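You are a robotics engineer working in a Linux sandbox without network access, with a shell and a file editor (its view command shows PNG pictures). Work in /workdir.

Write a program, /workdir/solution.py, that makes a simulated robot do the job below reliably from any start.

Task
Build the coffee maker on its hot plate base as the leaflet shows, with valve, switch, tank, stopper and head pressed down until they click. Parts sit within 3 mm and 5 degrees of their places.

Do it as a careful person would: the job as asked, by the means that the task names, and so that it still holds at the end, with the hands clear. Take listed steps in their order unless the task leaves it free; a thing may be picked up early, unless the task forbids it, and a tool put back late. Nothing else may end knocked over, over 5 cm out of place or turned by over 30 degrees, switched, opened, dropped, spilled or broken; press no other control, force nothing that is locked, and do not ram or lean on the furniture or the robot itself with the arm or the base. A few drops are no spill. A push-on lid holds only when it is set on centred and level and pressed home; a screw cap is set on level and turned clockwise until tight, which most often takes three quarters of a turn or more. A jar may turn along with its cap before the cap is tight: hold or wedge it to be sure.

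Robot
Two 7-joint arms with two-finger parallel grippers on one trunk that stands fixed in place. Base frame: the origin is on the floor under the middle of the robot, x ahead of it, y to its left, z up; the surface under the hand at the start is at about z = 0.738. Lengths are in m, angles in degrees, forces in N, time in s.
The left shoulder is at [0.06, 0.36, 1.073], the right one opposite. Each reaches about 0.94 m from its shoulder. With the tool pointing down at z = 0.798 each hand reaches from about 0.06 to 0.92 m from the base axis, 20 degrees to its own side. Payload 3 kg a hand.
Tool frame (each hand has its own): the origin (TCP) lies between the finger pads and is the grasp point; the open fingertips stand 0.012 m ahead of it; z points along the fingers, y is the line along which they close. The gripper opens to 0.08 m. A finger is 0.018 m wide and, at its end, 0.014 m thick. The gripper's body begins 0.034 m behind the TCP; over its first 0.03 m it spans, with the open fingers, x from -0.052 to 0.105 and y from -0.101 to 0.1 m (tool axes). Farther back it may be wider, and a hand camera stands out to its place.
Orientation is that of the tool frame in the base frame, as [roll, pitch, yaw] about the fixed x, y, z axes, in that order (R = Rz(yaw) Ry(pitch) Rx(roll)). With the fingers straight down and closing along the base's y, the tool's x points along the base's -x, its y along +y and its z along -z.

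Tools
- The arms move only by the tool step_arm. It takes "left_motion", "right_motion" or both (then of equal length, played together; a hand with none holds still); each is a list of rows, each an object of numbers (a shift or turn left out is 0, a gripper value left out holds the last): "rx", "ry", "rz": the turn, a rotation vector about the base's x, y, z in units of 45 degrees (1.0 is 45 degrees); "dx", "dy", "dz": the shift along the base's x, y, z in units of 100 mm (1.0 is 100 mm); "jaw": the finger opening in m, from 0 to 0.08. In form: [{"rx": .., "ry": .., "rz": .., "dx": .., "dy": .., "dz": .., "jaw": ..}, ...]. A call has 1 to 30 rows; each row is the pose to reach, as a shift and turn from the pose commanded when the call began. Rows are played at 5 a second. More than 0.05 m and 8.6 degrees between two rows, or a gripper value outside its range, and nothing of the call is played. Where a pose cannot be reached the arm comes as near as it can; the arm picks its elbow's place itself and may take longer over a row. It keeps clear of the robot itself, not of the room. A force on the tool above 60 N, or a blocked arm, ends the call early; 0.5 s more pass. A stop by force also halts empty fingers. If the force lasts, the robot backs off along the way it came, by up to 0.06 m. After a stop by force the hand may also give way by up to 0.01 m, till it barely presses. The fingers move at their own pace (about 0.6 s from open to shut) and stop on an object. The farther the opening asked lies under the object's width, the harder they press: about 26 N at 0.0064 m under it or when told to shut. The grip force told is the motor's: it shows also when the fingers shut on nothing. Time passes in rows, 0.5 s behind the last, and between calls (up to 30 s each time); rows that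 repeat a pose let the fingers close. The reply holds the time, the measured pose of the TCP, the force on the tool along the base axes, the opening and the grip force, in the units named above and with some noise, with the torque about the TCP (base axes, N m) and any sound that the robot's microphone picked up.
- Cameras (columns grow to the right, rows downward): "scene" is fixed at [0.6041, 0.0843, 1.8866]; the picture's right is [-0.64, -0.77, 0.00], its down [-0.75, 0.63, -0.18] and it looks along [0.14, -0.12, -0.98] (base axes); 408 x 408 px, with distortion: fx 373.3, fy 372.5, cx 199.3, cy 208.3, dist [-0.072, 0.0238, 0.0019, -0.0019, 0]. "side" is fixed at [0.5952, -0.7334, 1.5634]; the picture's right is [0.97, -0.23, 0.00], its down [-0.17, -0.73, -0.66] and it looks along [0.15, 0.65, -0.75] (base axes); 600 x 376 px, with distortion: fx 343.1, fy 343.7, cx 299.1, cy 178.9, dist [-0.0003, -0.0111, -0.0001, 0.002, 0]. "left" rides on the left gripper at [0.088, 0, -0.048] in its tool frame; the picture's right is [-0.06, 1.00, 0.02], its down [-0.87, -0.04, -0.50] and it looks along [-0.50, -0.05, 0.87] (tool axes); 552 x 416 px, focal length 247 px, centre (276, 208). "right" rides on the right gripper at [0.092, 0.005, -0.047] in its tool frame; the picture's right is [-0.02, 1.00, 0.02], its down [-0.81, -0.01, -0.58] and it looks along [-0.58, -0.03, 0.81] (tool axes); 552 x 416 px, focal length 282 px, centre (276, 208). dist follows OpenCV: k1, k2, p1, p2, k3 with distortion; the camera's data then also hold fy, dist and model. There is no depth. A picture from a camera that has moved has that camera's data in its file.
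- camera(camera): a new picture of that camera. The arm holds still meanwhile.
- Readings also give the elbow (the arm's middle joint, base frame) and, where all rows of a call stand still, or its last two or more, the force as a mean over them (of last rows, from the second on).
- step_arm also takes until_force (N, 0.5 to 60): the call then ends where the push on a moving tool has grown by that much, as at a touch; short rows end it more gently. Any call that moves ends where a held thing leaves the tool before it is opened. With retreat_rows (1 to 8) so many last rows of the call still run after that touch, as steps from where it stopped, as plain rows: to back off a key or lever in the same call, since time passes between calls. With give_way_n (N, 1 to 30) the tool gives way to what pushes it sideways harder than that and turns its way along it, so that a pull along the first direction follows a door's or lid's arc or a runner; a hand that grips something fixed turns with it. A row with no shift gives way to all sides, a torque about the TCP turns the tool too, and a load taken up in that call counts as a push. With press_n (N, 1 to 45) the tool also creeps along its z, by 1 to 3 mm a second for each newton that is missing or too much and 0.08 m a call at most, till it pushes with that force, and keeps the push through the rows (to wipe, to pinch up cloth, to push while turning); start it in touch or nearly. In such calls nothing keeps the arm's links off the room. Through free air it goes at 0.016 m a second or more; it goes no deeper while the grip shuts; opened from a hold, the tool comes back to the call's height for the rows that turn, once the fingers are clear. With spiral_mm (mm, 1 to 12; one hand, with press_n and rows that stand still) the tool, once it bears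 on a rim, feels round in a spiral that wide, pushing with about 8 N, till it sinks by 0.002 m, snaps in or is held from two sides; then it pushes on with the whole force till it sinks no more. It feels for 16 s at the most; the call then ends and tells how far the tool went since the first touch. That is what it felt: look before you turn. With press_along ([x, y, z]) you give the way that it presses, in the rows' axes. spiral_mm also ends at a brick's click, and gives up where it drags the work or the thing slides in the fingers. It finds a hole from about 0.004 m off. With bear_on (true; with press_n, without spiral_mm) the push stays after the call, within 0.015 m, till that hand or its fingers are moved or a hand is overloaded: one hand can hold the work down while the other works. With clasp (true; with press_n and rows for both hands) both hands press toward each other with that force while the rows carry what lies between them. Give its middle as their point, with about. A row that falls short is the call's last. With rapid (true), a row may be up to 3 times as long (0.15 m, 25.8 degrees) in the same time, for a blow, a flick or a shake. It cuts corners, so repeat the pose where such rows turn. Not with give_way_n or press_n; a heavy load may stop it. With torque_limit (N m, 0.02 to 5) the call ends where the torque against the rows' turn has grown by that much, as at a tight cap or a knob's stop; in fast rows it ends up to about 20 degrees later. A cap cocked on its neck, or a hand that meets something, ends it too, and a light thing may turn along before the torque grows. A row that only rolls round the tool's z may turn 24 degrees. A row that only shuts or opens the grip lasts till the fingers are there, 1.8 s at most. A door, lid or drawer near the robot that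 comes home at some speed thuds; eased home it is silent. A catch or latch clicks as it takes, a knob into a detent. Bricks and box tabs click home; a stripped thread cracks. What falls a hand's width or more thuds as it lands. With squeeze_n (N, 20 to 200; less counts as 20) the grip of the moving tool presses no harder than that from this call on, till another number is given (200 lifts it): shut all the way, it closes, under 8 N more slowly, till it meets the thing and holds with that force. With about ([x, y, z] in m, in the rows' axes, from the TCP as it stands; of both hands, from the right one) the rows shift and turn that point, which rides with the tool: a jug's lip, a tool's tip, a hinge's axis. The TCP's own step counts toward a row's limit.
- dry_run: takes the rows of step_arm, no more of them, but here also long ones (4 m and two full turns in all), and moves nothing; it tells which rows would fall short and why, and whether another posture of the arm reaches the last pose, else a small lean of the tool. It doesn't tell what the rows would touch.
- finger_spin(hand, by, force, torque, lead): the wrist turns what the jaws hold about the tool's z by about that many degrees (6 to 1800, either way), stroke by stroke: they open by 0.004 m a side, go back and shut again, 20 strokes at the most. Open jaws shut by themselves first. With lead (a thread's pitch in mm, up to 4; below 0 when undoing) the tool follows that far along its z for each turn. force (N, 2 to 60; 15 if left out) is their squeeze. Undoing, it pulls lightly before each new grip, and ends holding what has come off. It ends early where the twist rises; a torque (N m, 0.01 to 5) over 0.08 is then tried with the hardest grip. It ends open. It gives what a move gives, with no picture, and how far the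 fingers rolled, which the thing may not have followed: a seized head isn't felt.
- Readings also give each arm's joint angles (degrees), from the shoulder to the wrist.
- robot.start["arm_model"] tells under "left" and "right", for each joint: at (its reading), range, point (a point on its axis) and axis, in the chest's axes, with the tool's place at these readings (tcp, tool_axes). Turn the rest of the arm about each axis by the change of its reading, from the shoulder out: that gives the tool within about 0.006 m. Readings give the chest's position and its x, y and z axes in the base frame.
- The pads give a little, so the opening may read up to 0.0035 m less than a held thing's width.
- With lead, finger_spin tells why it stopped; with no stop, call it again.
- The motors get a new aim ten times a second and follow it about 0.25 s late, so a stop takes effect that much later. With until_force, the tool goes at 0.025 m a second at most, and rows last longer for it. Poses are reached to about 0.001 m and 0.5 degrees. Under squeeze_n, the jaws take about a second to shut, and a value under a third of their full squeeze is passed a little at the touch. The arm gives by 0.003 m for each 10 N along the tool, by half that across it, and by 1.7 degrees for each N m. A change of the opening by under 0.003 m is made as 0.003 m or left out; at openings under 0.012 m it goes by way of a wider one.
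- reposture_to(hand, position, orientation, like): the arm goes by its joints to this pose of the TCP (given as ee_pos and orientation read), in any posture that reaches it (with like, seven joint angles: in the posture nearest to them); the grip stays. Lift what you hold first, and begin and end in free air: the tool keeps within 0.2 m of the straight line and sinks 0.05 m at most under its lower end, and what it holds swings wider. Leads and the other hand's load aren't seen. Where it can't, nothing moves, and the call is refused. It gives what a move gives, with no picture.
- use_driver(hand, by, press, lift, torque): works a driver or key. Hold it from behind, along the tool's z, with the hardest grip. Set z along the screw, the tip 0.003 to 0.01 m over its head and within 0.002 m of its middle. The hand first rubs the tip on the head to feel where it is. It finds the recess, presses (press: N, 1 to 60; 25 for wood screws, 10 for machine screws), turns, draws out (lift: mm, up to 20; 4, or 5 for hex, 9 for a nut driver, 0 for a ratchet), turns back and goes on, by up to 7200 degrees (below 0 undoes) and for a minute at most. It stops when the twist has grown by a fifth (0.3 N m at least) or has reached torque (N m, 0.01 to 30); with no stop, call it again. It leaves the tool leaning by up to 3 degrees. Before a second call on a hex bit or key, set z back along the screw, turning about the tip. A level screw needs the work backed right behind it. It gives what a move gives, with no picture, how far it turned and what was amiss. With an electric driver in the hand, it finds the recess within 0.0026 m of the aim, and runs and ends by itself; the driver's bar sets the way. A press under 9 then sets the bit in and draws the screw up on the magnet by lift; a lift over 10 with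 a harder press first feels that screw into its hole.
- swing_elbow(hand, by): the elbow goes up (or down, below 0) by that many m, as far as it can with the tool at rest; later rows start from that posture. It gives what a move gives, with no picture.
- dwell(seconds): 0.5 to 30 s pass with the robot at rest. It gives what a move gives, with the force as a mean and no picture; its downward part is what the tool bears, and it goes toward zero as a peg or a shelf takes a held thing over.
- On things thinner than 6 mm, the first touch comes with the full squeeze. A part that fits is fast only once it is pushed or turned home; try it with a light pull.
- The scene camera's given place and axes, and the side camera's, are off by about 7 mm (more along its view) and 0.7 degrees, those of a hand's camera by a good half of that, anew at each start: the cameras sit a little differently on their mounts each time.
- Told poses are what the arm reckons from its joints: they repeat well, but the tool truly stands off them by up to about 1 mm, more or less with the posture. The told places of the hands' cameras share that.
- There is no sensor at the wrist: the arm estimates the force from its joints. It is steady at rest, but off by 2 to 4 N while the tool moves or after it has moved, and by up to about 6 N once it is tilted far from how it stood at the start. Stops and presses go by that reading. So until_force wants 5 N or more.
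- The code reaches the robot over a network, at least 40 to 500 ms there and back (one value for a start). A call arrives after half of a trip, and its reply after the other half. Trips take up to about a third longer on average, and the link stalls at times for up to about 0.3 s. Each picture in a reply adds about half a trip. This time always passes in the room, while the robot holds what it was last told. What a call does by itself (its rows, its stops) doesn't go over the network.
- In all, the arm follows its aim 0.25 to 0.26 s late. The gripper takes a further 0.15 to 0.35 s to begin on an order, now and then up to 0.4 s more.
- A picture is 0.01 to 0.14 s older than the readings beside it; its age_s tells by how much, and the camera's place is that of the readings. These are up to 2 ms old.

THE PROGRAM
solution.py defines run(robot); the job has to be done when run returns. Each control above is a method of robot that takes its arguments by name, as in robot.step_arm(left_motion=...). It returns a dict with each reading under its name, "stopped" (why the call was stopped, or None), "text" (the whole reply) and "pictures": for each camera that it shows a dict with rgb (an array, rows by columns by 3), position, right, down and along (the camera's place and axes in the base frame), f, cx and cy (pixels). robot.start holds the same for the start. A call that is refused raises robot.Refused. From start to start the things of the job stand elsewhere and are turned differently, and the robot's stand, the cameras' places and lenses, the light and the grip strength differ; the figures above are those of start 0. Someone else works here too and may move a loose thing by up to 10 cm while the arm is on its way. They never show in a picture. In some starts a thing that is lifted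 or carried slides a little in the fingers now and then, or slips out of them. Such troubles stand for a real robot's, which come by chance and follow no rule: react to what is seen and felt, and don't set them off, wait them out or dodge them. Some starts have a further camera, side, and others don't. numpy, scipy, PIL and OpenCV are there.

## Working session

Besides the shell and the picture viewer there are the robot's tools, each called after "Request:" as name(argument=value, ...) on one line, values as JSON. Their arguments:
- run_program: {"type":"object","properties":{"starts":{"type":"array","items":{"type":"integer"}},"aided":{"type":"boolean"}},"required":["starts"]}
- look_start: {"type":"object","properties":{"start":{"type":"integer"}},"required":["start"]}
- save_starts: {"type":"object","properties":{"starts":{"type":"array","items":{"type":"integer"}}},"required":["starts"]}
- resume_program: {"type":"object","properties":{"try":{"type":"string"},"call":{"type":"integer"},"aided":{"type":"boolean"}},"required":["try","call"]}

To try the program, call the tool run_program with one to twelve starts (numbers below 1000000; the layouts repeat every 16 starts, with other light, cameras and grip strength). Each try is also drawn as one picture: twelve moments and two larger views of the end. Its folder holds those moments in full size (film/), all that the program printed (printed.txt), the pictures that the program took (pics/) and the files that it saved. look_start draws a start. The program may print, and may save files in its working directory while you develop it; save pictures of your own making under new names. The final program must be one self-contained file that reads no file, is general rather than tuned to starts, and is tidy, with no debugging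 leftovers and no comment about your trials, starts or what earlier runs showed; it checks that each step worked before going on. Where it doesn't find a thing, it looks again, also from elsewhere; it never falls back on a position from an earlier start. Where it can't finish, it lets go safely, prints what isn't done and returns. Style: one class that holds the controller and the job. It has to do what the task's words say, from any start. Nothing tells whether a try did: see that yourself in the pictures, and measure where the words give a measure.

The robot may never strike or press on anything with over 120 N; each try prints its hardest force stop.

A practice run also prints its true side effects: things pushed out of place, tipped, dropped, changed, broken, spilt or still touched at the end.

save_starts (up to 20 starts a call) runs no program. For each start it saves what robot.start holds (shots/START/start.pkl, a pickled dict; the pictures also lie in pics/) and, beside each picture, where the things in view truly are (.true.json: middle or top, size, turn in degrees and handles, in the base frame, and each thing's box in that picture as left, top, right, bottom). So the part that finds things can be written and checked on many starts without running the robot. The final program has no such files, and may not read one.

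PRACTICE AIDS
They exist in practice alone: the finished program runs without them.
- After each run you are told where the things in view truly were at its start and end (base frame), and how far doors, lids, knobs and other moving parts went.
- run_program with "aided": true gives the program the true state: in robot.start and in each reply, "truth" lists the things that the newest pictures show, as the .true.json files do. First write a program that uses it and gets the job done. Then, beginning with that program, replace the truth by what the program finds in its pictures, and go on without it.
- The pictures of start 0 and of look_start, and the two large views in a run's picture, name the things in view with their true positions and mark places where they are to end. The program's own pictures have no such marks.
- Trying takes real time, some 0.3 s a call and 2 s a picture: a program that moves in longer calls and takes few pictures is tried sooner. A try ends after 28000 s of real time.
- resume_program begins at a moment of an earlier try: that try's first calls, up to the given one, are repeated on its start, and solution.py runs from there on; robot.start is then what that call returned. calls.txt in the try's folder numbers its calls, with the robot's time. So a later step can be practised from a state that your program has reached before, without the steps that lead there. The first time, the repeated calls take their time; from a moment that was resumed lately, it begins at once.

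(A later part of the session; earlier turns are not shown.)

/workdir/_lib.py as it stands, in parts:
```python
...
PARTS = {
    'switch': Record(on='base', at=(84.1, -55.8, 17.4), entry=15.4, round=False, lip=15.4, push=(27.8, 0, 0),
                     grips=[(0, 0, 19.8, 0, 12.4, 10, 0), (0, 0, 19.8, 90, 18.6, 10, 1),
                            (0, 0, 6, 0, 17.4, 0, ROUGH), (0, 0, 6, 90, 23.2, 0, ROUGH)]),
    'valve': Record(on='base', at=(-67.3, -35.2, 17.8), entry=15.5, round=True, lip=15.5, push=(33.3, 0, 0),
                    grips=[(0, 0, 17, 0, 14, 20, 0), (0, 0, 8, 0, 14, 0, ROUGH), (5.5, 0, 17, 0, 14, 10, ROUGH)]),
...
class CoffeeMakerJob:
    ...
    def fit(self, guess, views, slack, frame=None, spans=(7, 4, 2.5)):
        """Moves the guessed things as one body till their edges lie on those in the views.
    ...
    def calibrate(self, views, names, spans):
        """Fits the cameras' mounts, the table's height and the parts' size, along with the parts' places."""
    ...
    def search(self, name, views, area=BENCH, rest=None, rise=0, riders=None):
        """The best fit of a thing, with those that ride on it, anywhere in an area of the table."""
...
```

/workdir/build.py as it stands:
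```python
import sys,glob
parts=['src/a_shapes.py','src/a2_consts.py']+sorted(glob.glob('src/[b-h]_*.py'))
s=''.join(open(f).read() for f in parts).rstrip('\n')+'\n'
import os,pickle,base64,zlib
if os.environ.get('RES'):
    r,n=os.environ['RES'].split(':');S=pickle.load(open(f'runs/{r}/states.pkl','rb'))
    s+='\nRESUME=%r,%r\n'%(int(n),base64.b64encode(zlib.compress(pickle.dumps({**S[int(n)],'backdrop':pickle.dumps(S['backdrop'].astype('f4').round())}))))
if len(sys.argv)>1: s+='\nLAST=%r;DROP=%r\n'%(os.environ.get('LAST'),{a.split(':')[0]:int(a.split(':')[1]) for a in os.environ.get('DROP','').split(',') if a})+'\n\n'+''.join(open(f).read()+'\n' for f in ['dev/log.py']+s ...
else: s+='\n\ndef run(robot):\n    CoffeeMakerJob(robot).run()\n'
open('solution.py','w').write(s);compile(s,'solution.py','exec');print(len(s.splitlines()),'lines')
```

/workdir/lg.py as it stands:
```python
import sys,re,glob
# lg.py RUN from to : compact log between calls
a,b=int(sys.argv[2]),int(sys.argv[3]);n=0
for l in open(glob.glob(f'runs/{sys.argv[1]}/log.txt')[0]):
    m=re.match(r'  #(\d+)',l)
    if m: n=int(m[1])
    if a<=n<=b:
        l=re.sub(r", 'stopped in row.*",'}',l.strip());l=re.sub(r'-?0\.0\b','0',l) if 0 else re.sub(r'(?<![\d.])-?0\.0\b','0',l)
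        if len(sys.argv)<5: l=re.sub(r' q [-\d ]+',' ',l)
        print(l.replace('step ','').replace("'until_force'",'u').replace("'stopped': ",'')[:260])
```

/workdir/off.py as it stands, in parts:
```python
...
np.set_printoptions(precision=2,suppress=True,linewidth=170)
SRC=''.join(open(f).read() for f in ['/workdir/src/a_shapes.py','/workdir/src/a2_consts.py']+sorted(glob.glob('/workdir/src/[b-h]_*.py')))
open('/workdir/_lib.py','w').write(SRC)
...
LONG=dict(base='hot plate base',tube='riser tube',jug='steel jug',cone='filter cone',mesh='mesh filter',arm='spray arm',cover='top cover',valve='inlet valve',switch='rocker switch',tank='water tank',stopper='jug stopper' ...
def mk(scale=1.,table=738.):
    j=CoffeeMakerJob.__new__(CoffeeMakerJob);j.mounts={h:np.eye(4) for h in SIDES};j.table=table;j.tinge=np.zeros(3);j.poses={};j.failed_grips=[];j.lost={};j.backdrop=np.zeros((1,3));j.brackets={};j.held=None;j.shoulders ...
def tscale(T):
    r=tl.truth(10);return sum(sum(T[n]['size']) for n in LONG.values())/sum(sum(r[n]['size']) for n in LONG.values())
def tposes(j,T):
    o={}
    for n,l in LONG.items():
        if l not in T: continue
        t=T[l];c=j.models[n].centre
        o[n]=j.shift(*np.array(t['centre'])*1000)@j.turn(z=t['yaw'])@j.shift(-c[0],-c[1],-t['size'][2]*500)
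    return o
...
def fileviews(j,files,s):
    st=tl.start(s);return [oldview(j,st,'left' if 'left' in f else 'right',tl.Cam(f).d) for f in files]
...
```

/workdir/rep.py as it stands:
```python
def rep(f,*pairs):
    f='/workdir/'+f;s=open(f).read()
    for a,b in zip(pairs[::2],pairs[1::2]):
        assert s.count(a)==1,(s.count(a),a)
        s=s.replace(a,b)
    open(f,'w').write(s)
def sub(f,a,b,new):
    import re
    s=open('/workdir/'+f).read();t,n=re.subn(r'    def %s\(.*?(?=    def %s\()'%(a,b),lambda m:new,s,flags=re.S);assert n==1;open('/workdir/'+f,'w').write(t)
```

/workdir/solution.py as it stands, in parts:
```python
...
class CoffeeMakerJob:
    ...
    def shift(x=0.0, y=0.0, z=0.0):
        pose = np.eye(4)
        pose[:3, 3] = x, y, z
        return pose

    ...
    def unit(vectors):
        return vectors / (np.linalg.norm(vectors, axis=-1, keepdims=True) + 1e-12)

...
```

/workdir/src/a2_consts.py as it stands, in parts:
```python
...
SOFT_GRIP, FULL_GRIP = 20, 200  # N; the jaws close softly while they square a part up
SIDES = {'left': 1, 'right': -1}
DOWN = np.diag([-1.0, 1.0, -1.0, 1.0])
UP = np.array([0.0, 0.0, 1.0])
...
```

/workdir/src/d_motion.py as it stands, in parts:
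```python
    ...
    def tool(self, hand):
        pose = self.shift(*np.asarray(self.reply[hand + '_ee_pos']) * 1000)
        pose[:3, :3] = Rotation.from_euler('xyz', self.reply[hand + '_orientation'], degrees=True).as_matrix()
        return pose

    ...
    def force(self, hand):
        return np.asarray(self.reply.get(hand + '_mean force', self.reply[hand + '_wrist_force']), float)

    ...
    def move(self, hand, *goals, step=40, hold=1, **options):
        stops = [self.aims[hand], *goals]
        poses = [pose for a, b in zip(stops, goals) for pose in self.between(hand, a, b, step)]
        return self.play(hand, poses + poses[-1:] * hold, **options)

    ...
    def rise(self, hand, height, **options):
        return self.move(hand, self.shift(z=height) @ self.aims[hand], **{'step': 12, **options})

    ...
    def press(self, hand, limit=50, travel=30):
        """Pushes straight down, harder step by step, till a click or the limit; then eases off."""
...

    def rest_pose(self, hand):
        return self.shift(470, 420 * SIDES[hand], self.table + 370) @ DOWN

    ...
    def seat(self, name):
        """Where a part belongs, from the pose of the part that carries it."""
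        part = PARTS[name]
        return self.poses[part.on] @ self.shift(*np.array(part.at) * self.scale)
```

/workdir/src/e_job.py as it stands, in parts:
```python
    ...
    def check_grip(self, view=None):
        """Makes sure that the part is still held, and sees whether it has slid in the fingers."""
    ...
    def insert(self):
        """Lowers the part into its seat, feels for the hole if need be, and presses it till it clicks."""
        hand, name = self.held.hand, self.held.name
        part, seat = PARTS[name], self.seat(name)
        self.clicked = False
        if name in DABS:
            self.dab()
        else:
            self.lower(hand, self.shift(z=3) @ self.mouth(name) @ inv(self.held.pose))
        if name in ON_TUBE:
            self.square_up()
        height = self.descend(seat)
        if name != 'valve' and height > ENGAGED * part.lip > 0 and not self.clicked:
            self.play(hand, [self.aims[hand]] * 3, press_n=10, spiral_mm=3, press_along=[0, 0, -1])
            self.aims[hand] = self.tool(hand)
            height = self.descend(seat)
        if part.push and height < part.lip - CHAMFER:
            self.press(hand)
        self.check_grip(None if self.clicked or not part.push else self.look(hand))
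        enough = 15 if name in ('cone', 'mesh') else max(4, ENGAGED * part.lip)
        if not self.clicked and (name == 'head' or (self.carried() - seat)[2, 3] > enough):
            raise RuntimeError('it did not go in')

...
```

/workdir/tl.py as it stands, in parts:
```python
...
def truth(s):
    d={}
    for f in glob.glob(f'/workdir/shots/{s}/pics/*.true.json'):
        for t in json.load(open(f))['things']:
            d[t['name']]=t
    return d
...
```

```bash
cd /workdir && cat > t50.py <<'E'
from off import *
def setup(run,s):
    d=f'runs/{run}_start{s}';cams=[int(l.split()[0]) for l in open(d+'/calls.txt') if l.strip().endswith('camera')]
    F=[f for f in sorted(glob.glob(d+'/pics/*.png')) if '/000_' not in f];T=tl.truth(s)
    j=mk(tscale(T),T[LONG['base']]['foot_top_z'][0]*1000);vs=fileviews(j,F,s);j.calibrate(vs[:12],[],(24,24,12,6,3));j.poses=tposes(j,T)
    j.calibrate(vs[:16],['base']+[n for n in PARTS if n!='tube'],(8,6,4,3,2));return j,dict(zip(cams,vs))
if __name__=='__main__':
    j,V=setup('061',227);B=j.poses['base'];j.poses={}
    for c,v in list(V.items())[16:]:
        f=j.fit({'base':B},[v],(6,6,0,0,0,2),spans=(20,12,7,4,2.5))
        if f.score>.45 and f.count>150: print(c,'%.1f,%.1f'%tuple(f.pose[:2,3]),end=' | ');B=f.pose
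    L=[l.split() for l in open('runs/061_start227/calls.txt')];t=[float(l[1]) for l in L]
    print();print(' '.join(('[%s]'%l[0] if l[3]=='camera' else '%.1f'%(b-a)) for l,a,b in list(zip(L[1:],t,t[1:]))[40:]))
E
OMP_NUM_THREADS=1 python3 t50.py
```

```text
55 690.5,-68.6 | 77 692.0,-71.0 | 79 692.4,-70.9 | 98 684.2,-71.9 | 100 683.1,-71.7 | 115 683.9,-71.2 | 117 684.1,-71.1 | 129 683.5,-70.9 | 131 683.1,-70.6 | 146 683.6,-71.2 | 148 683.3,-71.3 | 157 683.5,-71.5 | 159 683.5,-71.4 | 174 683.5,-71.2 | 176 683.5,-71.1 | 178 683.5,-71.1 | 180 683.3,-71.1 | 182 683.4,-71.0 | 197 683.3,-71.5 | 199 682.6,-71.3 | 214 683.2,-71.0 | 216 683.0,-71.3 | 218 683.2,-70.9 | 227 683.2,-71.5 | 229 683.6,-71.1 | 259 683.0,-71.5 | 261 683.2,-71.5 | 312 683.0,-71.6 | 374 680.3,-66.6 | 435 683.7,-70.8 | 437 683.3,-71.4 | 
[42] 15.8 [44] 2.4 [46] 1.8 2.7 1.5 2.5 1.5 2.5 [53] 2.0 [55] 2.1 [57] 2.2 2.4 1.4 1.5 1.5 1.9 2.4 5.8 [66] 2.4 [68] 1.7 2.5 1.4 2.1 1.4 2.5 [75] 2.5 [77] 2.4 [79] 1.6 1.5 1.6 2.0 1.8 17.4 1.6 2.3 2.2 2.3 2.3 2.2 1.9 1.5 1.4 1.9 2.5 2.0 [98] 2.2 [100] 7.0 1.2 3.6 [104] 2.3 [106] 1.6 2.5 1.4 2.1 1.5 2.4 [113] 4.2 [115] 2.4 [117] 1.7 1.5 1.5 2.9 2.0 2.2 1.5 1.5 1.9 2.6 1.8 [129] 3.4 [131] 5.3 1.4 4.1 [135] 2.3 [137] 1.7 2.4 1.5 2.5 1.5 2.5 [144] 4.7 [146] 2.3 [148] 1.7 1.4 1.5 3.6 1.5 1.7 2.5 2.4 [157] 2.7 [159] 5.3 1.4 3.8 [163] 2.3 [165] 1.7 2.5 1.4 2.1 1.4 2.4 [172] 4.7 [174] 1.7 [176] 4.4 [178] 3.4 [180] 1.7 [182] 2.2 1.4 1.5 3.1 2.1 6.9 2.1 2.3 2.3 1.8 1.4 1.7 2.6 2.1 [197] 3.6 [199] 4.8 1.5 3.6 [203] 2.4 [205] 1.8 2.5 1.4 2.6 1.4 2.5 [212] 4.1 [214] 2.2 [216] 2.4 [218] 1.7 1.5 1.4 2.5 1.4 1.8 2.5 2.2 [227] 2.3 [229] 5.8 [231] 2.3 [233] 1.7 2.5 1.4 2.1 1.4 2.4 [240] 4.5 [242] 2.4 [244] 1.7 1.6 1.4 2.6 2.3 2.3 2.3 2.3 2.3 2.3 1.5 1.8 2.6 1.8 [259] 2.7 [261] 6.8 1.2 3.9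 [265] 2.3 [267] 1.8 2.5 1.4 2.2 1.4 2.6 [274] 2.9 [276] 2.2 [278] 2.3 2.3 1.4 1.6 1.4 1.9 2.5 2.4 [287] 2.5 [289] 1.9 2.4 1.5 2.5 1.5 2.5 [296] 6.4 [298] 2.5 [300] 1.7 1.5 1.4 2.8 2.3 2.3 1.9 1.5 1.9 2.4 2.1 [312] 2.7 [314] 4.5 1.2 3.4 [318] 2.7 [320] 11.2 [322] 2.3 [324] 1.7 2.6 1.5 1.8 1.6 2.5 [331] 6.8 [333] 2.4 [335] 1.9 1.5 1.4 3.4 1.4 2.2 2.5 2.1 [344] 2.7 [346] 6.4 [348] 2.3 [350] 1.7 2.5 1.4 2.1 1.4 2.5 [357] 6.8 [359] 2.6 [361] 1.8 1.5 1.5 3.8 1.6 1.7 2.5 2.1 [370] 2.7 [372] 5.8 [374] 2.3 [376] 1.7 2.4 1.6 2.6 1.5 2.5 [383] 6.4 [385] 2.3 [387] 2.6 [389] 2.0 1.5 1.4 2.9 1.5 1.4 1.6 2.5 2.2 [399] 2.7 [401] 4.5 1.1 4.6 [405] 2.3 [407] 1.8 2.5 1.4 2.7 1.4 2.5 [414] 7.1 [416] 3.7 [418] 3.5 [420] 2.7 1.5 1.5 2.7 1.5 1.9 2.5 2.1 [429] 2.4 [431] 5.1 1.4 2.7 [435] 2.7 [437] 3.6 1.2
```

```bash
cd /workdir; cat > dev/probe.py <<'E'
def run(robot):
    s = robot.start
    print({k: v for k, v in s.items() if k not in ('pictures', 'text', 'arm_model', 'truth') and not k.startswith(('left', 'chest')) and 'joint' not in k and 'elbow' not in k})
E
cp dev/probe.py solution.py; sed -n 1,88p src/d_motion.py
```

```text
    # ------------------------------------------------------------------ the robot

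    def call(self, control, **arguments):
        reply = getattr(self.robot, control)(**arguments)
        if 'left_ee_pos' in reply:
            self.reply = reply
        self.clicked |= any(sound in str(reply.get('heard')) for sound in ('snap', 'click'))
        return reply

    def tool(self, hand):
        pose = self.shift(*np.asarray(self.reply[hand + '_ee_pos']) * 1000)
        pose[:3, :3] = Rotation.from_euler('xyz', self.reply[hand + '_orientation'], degrees=True).as_matrix()
        return pose

    def width(self, hand):
        return self.reply[hand + '_width'] * 1000

    def load(self, hand):
        return self.held if self.held and self.held.hand == hand else None

    def force(self, hand):
        return np.asarray(self.reply.get(hand + '_mean force', self.reply[hand + '_wrist_force']), float)

    def look(self, hand):
        return self.make_view(hand, self.call('camera', camera=hand)['pictures'][hand])

    def play(self, hand, poses, jaw=None, **options):
        """Plays tool poses as rows and keeps track of the commanded pose; tells whether they all ran."""
        for first in range(0, len(poses), 30):
            start, rows, batch = self.aims[hand], [], poses[first:first + 30]
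            for pose in batch:
                numbers = np.r_[(pose - start)[:3, 3] / 100, self.rotation(pose @ inv(start)) / 45]
                rows.append(dict(zip(('dx', 'dy', 'dz', 'rx', 'ry', 'rz'), numbers.round(6).tolist())))
                if jaw is not None:
                    rows[-1]['jaw'] = float(np.clip(jaw, 0, 80)) / 1000
            stopped = self.call('step_arm', **{hand + '_motion': rows}, **options)['stopped']
            self.aims[hand] = self.tool(hand) if stopped or 'measured one' in self.reply['text'] else batch[-1]
            if stopped and "row's line" in stopped:
                line = np.linspace([start] + batch[:-1], batch, 50).reshape(-1, 4, 4)
                self.aims[hand] = line[np.linalg.norm((line - self.tool(hand))[:, :3, 3], axis=1).argmin()]
            if stopped:
                return False
        return True

    def twist(self, hand, tool):
        """The hand's turn about the vertical, counted so that it never passes the wrist's stop."""
        heading = np.degrees(np.arctan2(*(tool[:3, 3] - self.shoulders[hand])[1::-1]))
        middle = heading - 45 * SIDES[hand]
        turn = np.degrees(np.arctan2(-tool[1, 0] - tool[0, 1], tool[1, 1] - tool[0, 0]))
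        return middle + (turn - middle + 180) % 360 - 180

    def between(self, hand, start, goal, step, eased=True):
        """Poses on the straight way to a goal, at most `step` mm and 7.5 degrees apart."""
        twist = self.twist(hand, goal) - self.twist(hand, start)
        lean = self.rotation(goal @ inv(self.turn(z=twist) @ start))
        way = (goal - start)[:3, 3]
        count = int(np.ceil(max(np.linalg.norm(way) / step, np.hypot(twist, np.linalg.norm(lean)) / 7.2, 0.1)))
        paces = np.convolve(np.ones(count), np.ones(min(count + 1, 3) if eased else 1))
        poses = []
        for share in np.cumsum(paces) / paces.sum():
            poses.append(self.turn(*share * lean) @ self.turn(z=share * twist) @ start)
            poses[-1][:3, 3] = start[:3, 3] + share * way
        return poses

    def move(self, hand, *goals, step=40, hold=1, **options):
        stops = [self.aims[hand], *goals]
        poses = [pose for a, b in zip(stops, goals) for pose in self.between(hand, a, b, step)]
        return self.play(hand, poses + poses[-1:] * hold, **options)

    def lower(self, hand, goal, steps=3):
        """Comes down onto a pose in short steps, each of which takes out what the arm is off by."""
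        drop = self.aims[hand][2, 3] - goal[2, 3]
        shift, turn = np.zeros(3), np.zeros(3)
        for height in np.linspace(min(drop, 2.5 * steps), 0, steps + 1)[1:]:
            aim = self.turn(*turn) @ goal
            aim[:3, 3] = goal[:3, 3] + shift + height * UP
            if not self.move(hand, aim, step=5, until_force=8):
                return False
            shift += 0.7 * ((goal - self.tool(hand))[:3, 3] + height * UP)
            turn += 0.5 * self.rotation(goal @ inv(self.tool(hand)))
        return True

    def rise(self, hand, height, **options):
        return self.move(hand, self.shift(z=height) @ self.aims[hand], **{'step': 12, **options})

    def set_jaw(self, hand, opening, **options):
        return self.play(hand, [self.aims[hand]] * 3, jaw=opening, **options)
```

Request:
resume_program(try="061_start227", call=85)

```text
start 227: the program ran to its end; ended at 228 s after 0 calls; force stops 0; side effects: cm switch is still touched; picture: runs/063_start227/film.png
truly, at the start (base frame, m): hot plate base middle [0.691, -0.07, 0.757], turned -103.0 degrees; riser tube middle [0.87, -0.08, 0.838], turned -97.0 degrees; steel jug middle [0.743, -0.285, 0.783], turned -98.0 degrees; filter cone middle [0.763, -0.432, 0.765], turned -103.0 degrees; mesh filter middle [0.605, -0.449, 0.763], turned -113.0 degrees; spray arm middle [0.556, -0.296, 0.745], turned -95.0 degrees; top cover middle [0.703, 0.303, 0.751], turned -107.0 degrees; inlet valve middle [0.64, 0.139, 0.757], turned -97.0 degrees; rocker switch middle [0.681, -0.232, 0.752], turned -130.0 degrees; water tank middle [0.795, 0.138, 0.813], turned -111.0 degrees; jug stopper middle [0.655, -0.312, 0.749], turned -117.0 degrees; brew head middle [0.932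, 0.293, 0.76], turned -59.0 degrees; leaflet middle [0.972, -0.368, 0.88], turned -108.0 degrees
truly, at the end (base frame, m): hot plate base middle [0.683, -0.071, 0.758], turned -101.0 degrees; riser tube middle [0.87, -0.08, 0.838], turned -97.0 degrees; steel jug middle [0.766, -0.278, 0.783], turned -103.0 degrees; filter cone middle [0.763, -0.432, 0.765], turned -103.0 degrees; mesh filter middle [0.605, -0.449, 0.763], turned -113.0 degrees; spray arm middle [0.556, -0.296, 0.745], turned -95.0 degrees; top cover middle [0.703, 0.303, 0.751], turned -107.0 degrees; inlet valve middle [0.64, 0.139, 0.757], turned -97.0 degrees; rocker switch middle [0.614, -0.14, 0.775], turned -101.0 degrees; water tank middle [0.795, 0.138, 0.813], turned -111.0 degrees; jug stopper middle [0.655, -0.312, 0.749], turned -117.0 degrees; brew head middle [0.932, 0.293, 0.76], turned -59.0 degrees; leaflet middle [0.972, -0.368, 0.88], turned -108.0 degrees
{'stopped': None, 'time': 227.5, 'right_ee_pos': [0.6151, -0.1405, 0.7924], 'right_orientation': [-179.8, 9.8, 168.4], 'right_wrist_force': [6.5, -0.5, 6.2], 'right_mean force': [0.22, -1.21, 7.05], 'right_wrist_torque': [0.19, 0.1, -0.07], 'right_width': 0.0171, 'right_finger_force': 29.4, 'the right tool went since the first touch': [-0.0058, -0.0028, -0.0075]}
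```

Request:
resume_program(try="061_start227", call=272)

```text
start 227: the program ran to its end; ended at 587 s after 0 calls; force stops 1, the hardest at 100 N; side effects: cm head is still touched; picture: runs/064_start227/film.png
truly, at the start (base frame, m): hot plate base middle [0.691, -0.07, 0.757], turned -103.0 degrees; riser tube middle [0.87, -0.08, 0.838], turned -97.0 degrees; steel jug middle [0.743, -0.285, 0.783], turned -98.0 degrees; filter cone middle [0.763, -0.432, 0.765], turned -103.0 degrees; mesh filter middle [0.605, -0.449, 0.763], turned -113.0 degrees; spray arm middle [0.556, -0.296, 0.745], turned -95.0 degrees; top cover middle [0.703, 0.303, 0.751], turned -107.0 degrees; inlet valve middle [0.64, 0.139, 0.757], turned -97.0 degrees; rocker switch middle [0.681, -0.232, 0.752], turned -130.0 degrees; water tank middle [0.795, 0.138, 0.813], turned -111.0 degrees; jug stopper middle [0.655, -0.312, 0.749], turned -117.0 degrees; brew head middle [0.932, 0.293, 0.76], turned -59.0 degrees; leaflet middle [0.972, -0.368, 0.88], turned -108.0 degrees
truly, at the end (base frame, m): hot plate base middle [0.683, -0.071, 0.757], turned -102.0 degrees; riser tube middle [0.696, -0.008, 0.852], turned -123.0 degrees; steel jug middle [0.672, -0.127, 0.817], turned -101.0 degrees; filter cone middle [0.763, -0.432, 0.765], turned -103.0 degrees; mesh filter middle [0.605, -0.449, 0.763], turned -113.0 degrees; spray arm middle [0.556, -0.296, 0.745], turned -95.0 degrees; top cover middle [0.703, 0.303, 0.751], turned -107.0 degrees; inlet valve middle [0.663, -0.001, 0.771], turned -109.0 degrees; rocker switch middle [0.614, -0.139, 0.769], turned -102.0 degrees; water tank middle [0.696, -0.008, 0.845], turned -102.0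 degrees; jug stopper middle [0.675, -0.108, 0.865], turned -128.0 degrees; brew head middle [0.932, 0.293, 0.76], turned -59.0 degrees; crate middle [1.182, 0.325, 0.795], turned -88.0 degrees
{'stopped': None, 'time': 587.2, 'right_ee_pos': [0.47, -0.4201, 1.1082], 'right_orientation': [-180.0, 0.3, -179.9], 'right_wrist_force': [0.1, -0.4, -1.3], 'right_mean force': [0.07, -0.42, -1.27], 'right_wrist_torque': [-0.04, 0.15, -0.06], 'right_width': 0.0799, 'right_finger_force': 0.2, 'stops so far': '1, the hardest at 100 N'}
```

Request:
resume_program(try="061_start227", call=92)

```text
start 227: the program ran to its end; ended at 242 s after 0 calls; force stops 1, the hardest at 100 N; side effects: cm base is still touched; cm switch is still touched; picture: runs/065_start227/film.png
truly, at the start (base frame, m): hot plate base middle [0.691, -0.07, 0.757], turned -103.0 degrees; riser tube middle [0.87, -0.08, 0.838], turned -97.0 degrees; steel jug middle [0.743, -0.285, 0.783], turned -98.0 degrees; filter cone middle [0.763, -0.432, 0.765], turned -103.0 degrees; mesh filter middle [0.605, -0.449, 0.763], turned -113.0 degrees; spray arm middle [0.556, -0.296, 0.745], turned -95.0 degrees; top cover middle [0.703, 0.303, 0.751], turned -107.0 degrees; inlet valve middle [0.64, 0.139, 0.757], turned -97.0 degrees; rocker switch middle [0.681, -0.232, 0.752], turned -130.0 degrees; water tank middle [0.795, 0.138, 0.813], turned -111.0 degrees; jug stopper middle [0.655, -0.312, 0.749], turned -117.0 degrees; brew head middle [0.932, 0.293, 0.76], turned -59.0 degrees; leaflet middle [0.972, -0.368, 0.88], turned -108.0 degrees
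truly, at the end (base frame, m): hot plate base middle [0.682, -0.072, 0.757], turned -102.0 degrees; riser tube middle [0.87, -0.08, 0.838], turned -97.0 degrees; steel jug middle [0.766, -0.278, 0.783], turned -103.0 degrees; filter cone middle [0.763, -0.432, 0.765], turned -103.0 degrees; mesh filter middle [0.605, -0.449, 0.763], turned -113.0 degrees; spray arm middle [0.556, -0.296, 0.745], turned -95.0 degrees; top cover middle [0.703, 0.303, 0.751], turned -107.0 degrees; inlet valve middle [0.64, 0.139, 0.757], turned -97.0 degrees; rocker switch middle [0.614, -0.141, 0.769], turned -101.0 degrees; water tank middle [0.795, 0.138, 0.813], turned -111.0 degrees; jug stopper middle [0.655, -0.312, 0.749], turned -117.0 degrees; brew head middle [0.932, 0.293, 0.76], turned -59.0 degrees; leaflet middle [0.972, -0.368, 0.88], turned -108.0 degrees
{'stopped': 'stopped in row 6 (right hand): the force on the tool passed its limit at 100 N (the readings are from after the stop); the commanded pose is now the measured one', 'time': 242.3, 'right_ee_pos': [0.6151, -0.1416, 0.786], 'right_orientation': [179.7, 10.1, 168.6], 'right_wrist_force': [-3.7, -1.5, 2.3], 'right_mean force': [-2.72, -1.79, 38.11], 'right_wrist_torque': [0.17, 0.14, 0.29], 'right_width': 0.0171, 'right_finger_force': 29.4, 'heard': 'snap', 'stops so far': '1, the hardest at 100 N', 'stopped in row 6 (right hand)': 'the force on the tool passed its limit at 100 N (the readings are from after the stop); the commanded pose is now the measured one'}
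```

Request:
resume_program(try="061_start227", call=91)

```text
start 227: the program ran to its end; ended at 241 s after 0 calls; force stops 0; side effects: cm switch is still touched; picture: runs/066_start227/film.png
truly, at the start (base frame, m): hot plate base middle [0.691, -0.07, 0.757], turned -103.0 degrees; riser tube middle [0.87, -0.08, 0.838], turned -97.0 degrees; steel jug middle [0.743, -0.285, 0.783], turned -98.0 degrees; filter cone middle [0.763, -0.432, 0.765], turned -103.0 degrees; mesh filter middle [0.605, -0.449, 0.763], turned -113.0 degrees; spray arm middle [0.556, -0.296, 0.745], turned -95.0 degrees; top cover middle [0.703, 0.303, 0.751], turned -107.0 degrees; inlet valve middle [0.64, 0.139, 0.757], turned -97.0 degrees; rocker switch middle [0.681, -0.232, 0.752], turned -130.0 degrees; water tank middle [0.795, 0.138, 0.813], turned -111.0 degrees; jug stopper middle [0.655, -0.312, 0.749], turned -117.0 degrees; brew head middle [0.932, 0.293, 0.76], turned -59.0 degrees; leaflet middle [0.972, -0.368, 0.88], turned -108.0 degrees
truly, at the end (base frame, m): hot plate base middle [0.683, -0.071, 0.757], turned -101.0 degrees; riser tube middle [0.87, -0.08, 0.838], turned -97.0 degrees; steel jug middle [0.766, -0.278, 0.783], turned -103.0 degrees; filter cone middle [0.763, -0.432, 0.765], turned -103.0 degrees; mesh filter middle [0.605, -0.449, 0.763], turned -113.0 degrees; spray arm middle [0.556, -0.296, 0.745], turned -95.0 degrees; top cover middle [0.703, 0.303, 0.751], turned -107.0 degrees; inlet valve middle [0.64, 0.139, 0.757], turned -97.0 degrees; rocker switch middle [0.614, -0.14, 0.774], turned -101.0 degrees; water tank middle [0.795, 0.138, 0.813], turned -111.0 degrees; jug stopper middle [0.655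, -0.312, 0.749], turned -117.0 degrees; brew head middle [0.932, 0.293, 0.76], turned -59.0 degrees; leaflet middle [0.972, -0.368, 0.88], turned -108.0 degrees
{'stopped': None, 'time': 240.4, 'right_ee_pos': [0.6155, -0.1407, 0.7911], 'right_orientation': [179.7, 10.1, 168.4], 'right_wrist_force': [-2.0, -5.7, 43.6], 'right_mean force': [-2.03, -5.81, 43.76], 'right_wrist_torque': [0.08, 0.85, 0.1], 'right_width': 0.0169, 'right_finger_force': 29.4}
```

```bash
cd /workdir && cat > t51.py <<'E'
import glob,re,numpy as np,sys
R={}
for d in sorted(glob.glob('runs/0[2-9]*')):
    if int(d[5:8])<27: continue
    try: L=open(d+'/log.txt').read().split('\n')
    except OSError: continue
    n='';H=[]
    for l in L:
        if l.startswith('>') and l.split()[2] in('pick','nudge'): n=l.split()[3]
        m=re.search(r'#(\d+) step .*-> \[(.*?)\] F \[(.*?)\]',l)
        if m:
            H.append((float(m[2].split()[2]),*map(float,m[3].split()[::-1])))
            if 'snap' in l:
                st=re.search(r'limit at (\d+)',l);z=H[-1][0];k=2
                while H[-k-1][1]>5 and k<9:k+=1
                R.setdefault(n,[]).append((H[-2][1]*(H[-2][0]-z),H[-2][0]-z,H[-2][1],int(st[1]) if st else 0,d[5:].replace('_start',':')+' #'+m[1]+' '+' '.join('%.1f/%.0f'%(h[0]-z,h[1]) for h in H[-k-1:-1])))
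for n,r in R.items():
    A=np.array([x[:4] for x in r]);print(n,len(r),'jump pct',np.percentile(A[:,1],[10,50,90,100]).round(1),'force',np.percentile(A[:,2],[10,50,90,100]).round())
    for x in sorted(r)[-5:]: print('   ',x[3],x[4])
E
python3 t51.py
```

```text
switch 59 jump pct [ 0.9  1.1 17.2 18.5] force [ 0.  9. 34. 41.]
    0 036:152 #56 1.4/1 1.3/10 1.2/19 1.2/27 1.1/34
    0 049:169 #76 1.5/0 1.3/9 1.3/19 1.2/28 1.1/37
    0 038:202 #51 19.5/3 17.2/2
    0 050:169 #78 1.6/1 1.5/10 1.5/20 1.4/28 1.2/37
    0 031:136 #140 2.0/2 1.9/10 1.8/19 1.8/28 1.7/37
valve 56 jump pct [1.8 3.7 5.6 6.9] force [ 1. 12. 29. 42.]
    0 036:154 #84 11.2/0 10.0/9 6.4/9 5.6/18 4.5/27
    68 049:163 #133 4.2/-2 4.2/6 4.1/16 4.0/23 3.9/31
    0 049:171 #104 11.5/1 11.0/7 9.9/14 5.4/14 5.3/21 5.0/28 4.1/34
    0 032:139 #200 12.6/2 12.0/8 10.8/14 6.6/13 6.4/21 5.6/27 4.6/34
    0 049:162 #214 4.5/0 4.4/9 4.3/18 4.2/26 4.1/34 4.0/42
tank 47 jump pct [ 0.5  0.8 11.3 34.6] force [ 3. 16. 36. 40.]
    0 027:120 #301 2.4/1 2.1/8 1.8/17 1.5/23 1.2/31
    0 036:148 #201 1.3/1 1.2/9 1.0/17 0.9/26 0.8/34 1.0/40
    0 038:202 #168 2.5/3 2.2/12 1.7/21 1.5/28 1.2/37
    0 049:172 #288 2.3/3 2.1/10 1.8/17 1.6/22 1.4/29 1.2/37
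    0 059:1098 #184 2.6/2 2.2/10 1.9/19 1.8/26 1.5/34
stopper 44 jump pct [0.8 1.  1.2 9.9] force [ 2. 12. 28. 34.]
    0 045:166 #213 1.4/0 1.2/8 1.1/17 0.9/25
    0 049:171 #233 1.4/0 1.3/6 1.2/13 1.1/20 1.0/26 0.7/34
    0 029:131 #258 1.4/-2 1.3/7 1.2/16 1.1/24 0.8/31
    0 059:1043 #251 1.5/1 1.4/9 1.3/18 1.1/24
    0 059:1012 #248 1.7/2 1.6/9 1.5/16 1.4/22 1.2/30
head 43 jump pct [ 0.5  0.9  1.2 10.3] force [ 7. 15. 26. 28.]
    0 029:133 #319 1.5/0 1.4/8 1.3/14 1.2/22
    0 059:1038 #278 8.4/-2 1.5/7 1.4/8 1.3/15 1.2/23
    0 059:1043 #307 1.5/1 1.4/8 1.4/15 1.3/22 1.0/28
    0 036:150 #255 1.6/3 1.5/10 1.4/16 1.3/24
    0 028:124 #275 10.3/0 10.3/7 10.1/14 9.7/20 8.7/26 1.3/23 1.2/28
```

```bash
cd /workdir && cp good_6d0c90d2.py solution.py && diff -rq src src_bak8; python3 - <<'E'
from rep import *
sub('src/d_motion.py','press','rest_pose','''    def press(self, hand, limit=FULL_PUSH, travel=30, slide=-np.inf):
        """Pushes straight down, harder step by step, till a click or the limit; then eases off.

        Over the first `slide` mm it stays gentle: a part that sticks there would strike hard once it gave.
        """
        start, idle = self.aims[hand], self.force(hand)
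        inward = self.unit((self.shoulders[hand] - start[:3, 3]) * (1, 1, 0))
        push = np.zeros(3)
        while not self.clicked:
            sunk = start[2, 3] - self.tool(hand)[2, 3]
            spare = (GENTLE_PUSH if sunk < slide else limit) - push[2]
            way = 0.33 * min(15, spare + 2) * (0.15 * inward - UP) + push * (0.12, 0.12, 0)
            if spare < 3 or sunk > travel or not self.move(hand, self.shift(*way) @ self.aims[hand], step=2, hold=2):
                break
            push = self.force(hand) - idle
        self.move(hand, self.shift(z=self.tool(hand)[2, 3] - start[2, 3]) @ start, step=6)

''')
rep('src/a2_consts.py',"SIDES = {","""GENTLE_PUSH, FULL_PUSH = 28, 50  # N
CATCHES = {'switch': 4, 'valve': 7}  # these slide a long way, and need the full push only so near their seats
SIDES = {""")
rep('src/e_job.py',"""            self.press(hand)
        self.check_grip(None""","""            self.press(hand, slide=height - CATCHES.get(name, np.inf))
        self.check_grip(None""",
"""        self.press(hand)
        self.rise(hand, 50)""","""        self.press(hand, slide=(self.poses[name] - self.seat(name))[2, 3] - max(CATCHES.values()))
        self.rise(hand, 50)""")
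E
python3 lg.py 059_start1011 77 88 | cut -c1-170; grep "pick switch" runs/059_start1011/log.txt
```

```text
#77 cam right
check_grip switch 0.92 51 [0 0 0 0 0 0]
sight_machine base 0.87 189 [0.3 1.5 0 0 0 0.2]
zfree right 0.84 [0.2 0.4 -0.9 0 0 0]
#78 r 6 [1.6 -0.8 -18.0] {u: 8} -> [621.0 -137.1 812.7] F [-2.3 -1.2 1.2] w17.2 g30 
#79 cam right
sight_machine base 0.82 176 [-0.1 0.4 0 0 0 0]
zfree right 0.83 [0.1 0.2 -0.6 0 0 0]
#80 r 3 [0.4 0 -4.0] {u: 8} -> [621.1 -137.1 809.4] F [-2.0 -1.2 1.8] w17.2 g30 
#81 r 3 [0.1 -0.4 -2.7] {u: 8} -> [621.2 -137.1 806.4] F [-2.4 -1.0 2.1] w17.2 g30 
#82 r 3 [0 -0.4 -2.4] {u: 8} -> [621.7 -138.3 804.0] F [-2.0 -1.0 2.0] w17.2 g31 
over [1.3 -0.4 17.7 0 -0.3 0.1] true [1.3 0.6 18.0 1.0 1.0]
#83 r 16 [0 0 -25.7] {u: 6} -> [621.8 -138.1 801.7] F [-0.7 -1.1 1.7] w17.2 g30 {'TOUCH'}
#84 r 15 [0 0 -23.4] {u: 6} -> [621.8 -138.1 801.7] F [-1.8 -0.1 1.3] w17.2 g30 {'TOUCH'}
down [1.1 -0.3 15.4 0 -0.3 0.1] true [1.3 0.6 15.0 1.0 1.0]
#85 r 3 [0 0 0] {'press_n': 10, 'spiral_mm': 3, 'press_along': [0, 0, -1]} -> [621.3 -136.6 786.7] F [-2.8 0 7.2] w17.2 g30 {'it sank and bears again, or is held from two
over [-0.6 -1.6 0.4 -0.8 0.4 -1.0] true [0.5 -0.6 1.0 0 0]
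down [-0.6 -1.6 0.4 -0.8 0.4 -1.0] true [0.5 -0.6 1.0 0 0]
#86 r 3 [0 0 0]  -> [621.4 -136.6 786.7] F [-1.1 -0.3 3.1] w17.2 g30 
#87 r 3 [0 0 1.2]  -> [621.4 -136.6 786.8] F [-1.3 -0.2 0.7] w17.2 g30 
#88 r 3 [0 0 0]  -> [621.5 -136.6 787.8] F [-2.1 -0.5 1.7] w28.2 g0 
> 64 pick switch right 12 [-0.0 -0.5 31.7 7.9 -7.9 89.8] 
```

```bash
cd /workdir && md5sum solution.py good_6d0c90d2.py && ls && diff -r src src_bak8
```

```text
6d0c90d2a59025c9ad4dd51d728b41e6  solution.py
6d0c90d2a59025c9ad4dd51d728b41e6  good_6d0c90d2.py
_lib.py
ad.py
ba.pkl
ba.py
ba2.py
ba3.py
ba_old.pkl
bi.py
build.py
cache
cal0.py
chk.py
col.pkl
crop.py
dev
ends.txt
ev.sh
explib.py
fs.py
good_6d0c90d2.py
gw.py
hb.py
ih.py
lay.py
lg.py
mont.py
mount10.npy
off.py
pics
rect.py
rep.py
runs
rv.py
shots
sl.py
sm.py
solution.py
sp.py
src
src_bak1
src_bak2
src_bak3
src_bak4
src_bak5
src_bak6
src_bak7
src_bak8
st.py
start0
t1.py
t10.py
t11.py
t12.py
t13.py
t14.py
t15.py
t16.py
t17.py
t17b.py
t18.py
t19.py
t2.py
t20.py
t21.py
t22.py
t23.py
t24.py
t25.py
t26.py
t27.py
t28.py
t29.py
t3.py
t30.py
t31.py
t32.py
t33.py
t34.py
t35.py
t36.py
t37.py
t38.py
t39.py
t4.py
t40.py
t41.py
t42.py
t43.py
t44.py
t45.py
t46.py
t47.py
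t48.py
t49.py
t5.py
t50.py
t51.py
t6.py
t7.py
t8.py
t9.py
tl.py
tplan.py
diff -r src/a2_consts.py src_bak8/a2_consts.py
76,77d75
< GENTLE_PUSH, FULL_PUSH = 28, 50  # N
< CATCHES = {'switch': 4, 'valve': 7}  # these slide a long way, and need the full push only so near their seats
diff -r src/d_motion.py src_bak8/d_motion.py
89,93c89,90
<     def press(self, hand, limit=FULL_PUSH, travel=30, slide=-np.inf):
<         """Pushes straight down, harder step by step, till a click or the limit; then eases off.
< 
<         Over the first `slide` mm it stays gentle: a part that sticks there would strike hard once it gave.
<         """
---
>     def press(self, hand, limit=50, travel=30):
>         """Pushes straight down, harder step by step, till a click or the limit; then eases off."""
97,101c94,97
<         while not self.clicked:
<             sunk = start[2, 3] - self.tool(hand)[2, 3]
<             spare = (GENTLE_PUSH if sunk < slide else limit) - push[2]
<             way = 0.33 * min(15, spare + 2) * (0.15 * inward - UP) + push * (0.12, 0.12, 0)
<             if spare < 3 or sunk > travel or not self.move(hand, self.shift(*way) @ self.aims[hand], step=2, hold=2):
---
>         while not self.clicked and push[2] < limit - 3 and start[2, 3] - self.tool(hand)[2, 3] < travel:
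>             depth = 0.33 * min(15, limit - push[2] + 2)
>             way = depth * (0.15 * inward - UP) + push * (0.12, 0.12, 0)
>             if not self.move(hand, self.shift(*way) @ self.aims[hand], step=2, hold=2):
diff -r src/e_job.py src_bak8/e_job.py
417c417
<             self.press(hand, slide=height - CATCHES.get(name, np.inf))
---
>             self.press(hand)
447c447
<         self.press(hand, slide=(self.poses[name] - self.seat(name))[2, 3] - max(CATCHES.values()))
---
>         self.press(hand)
```

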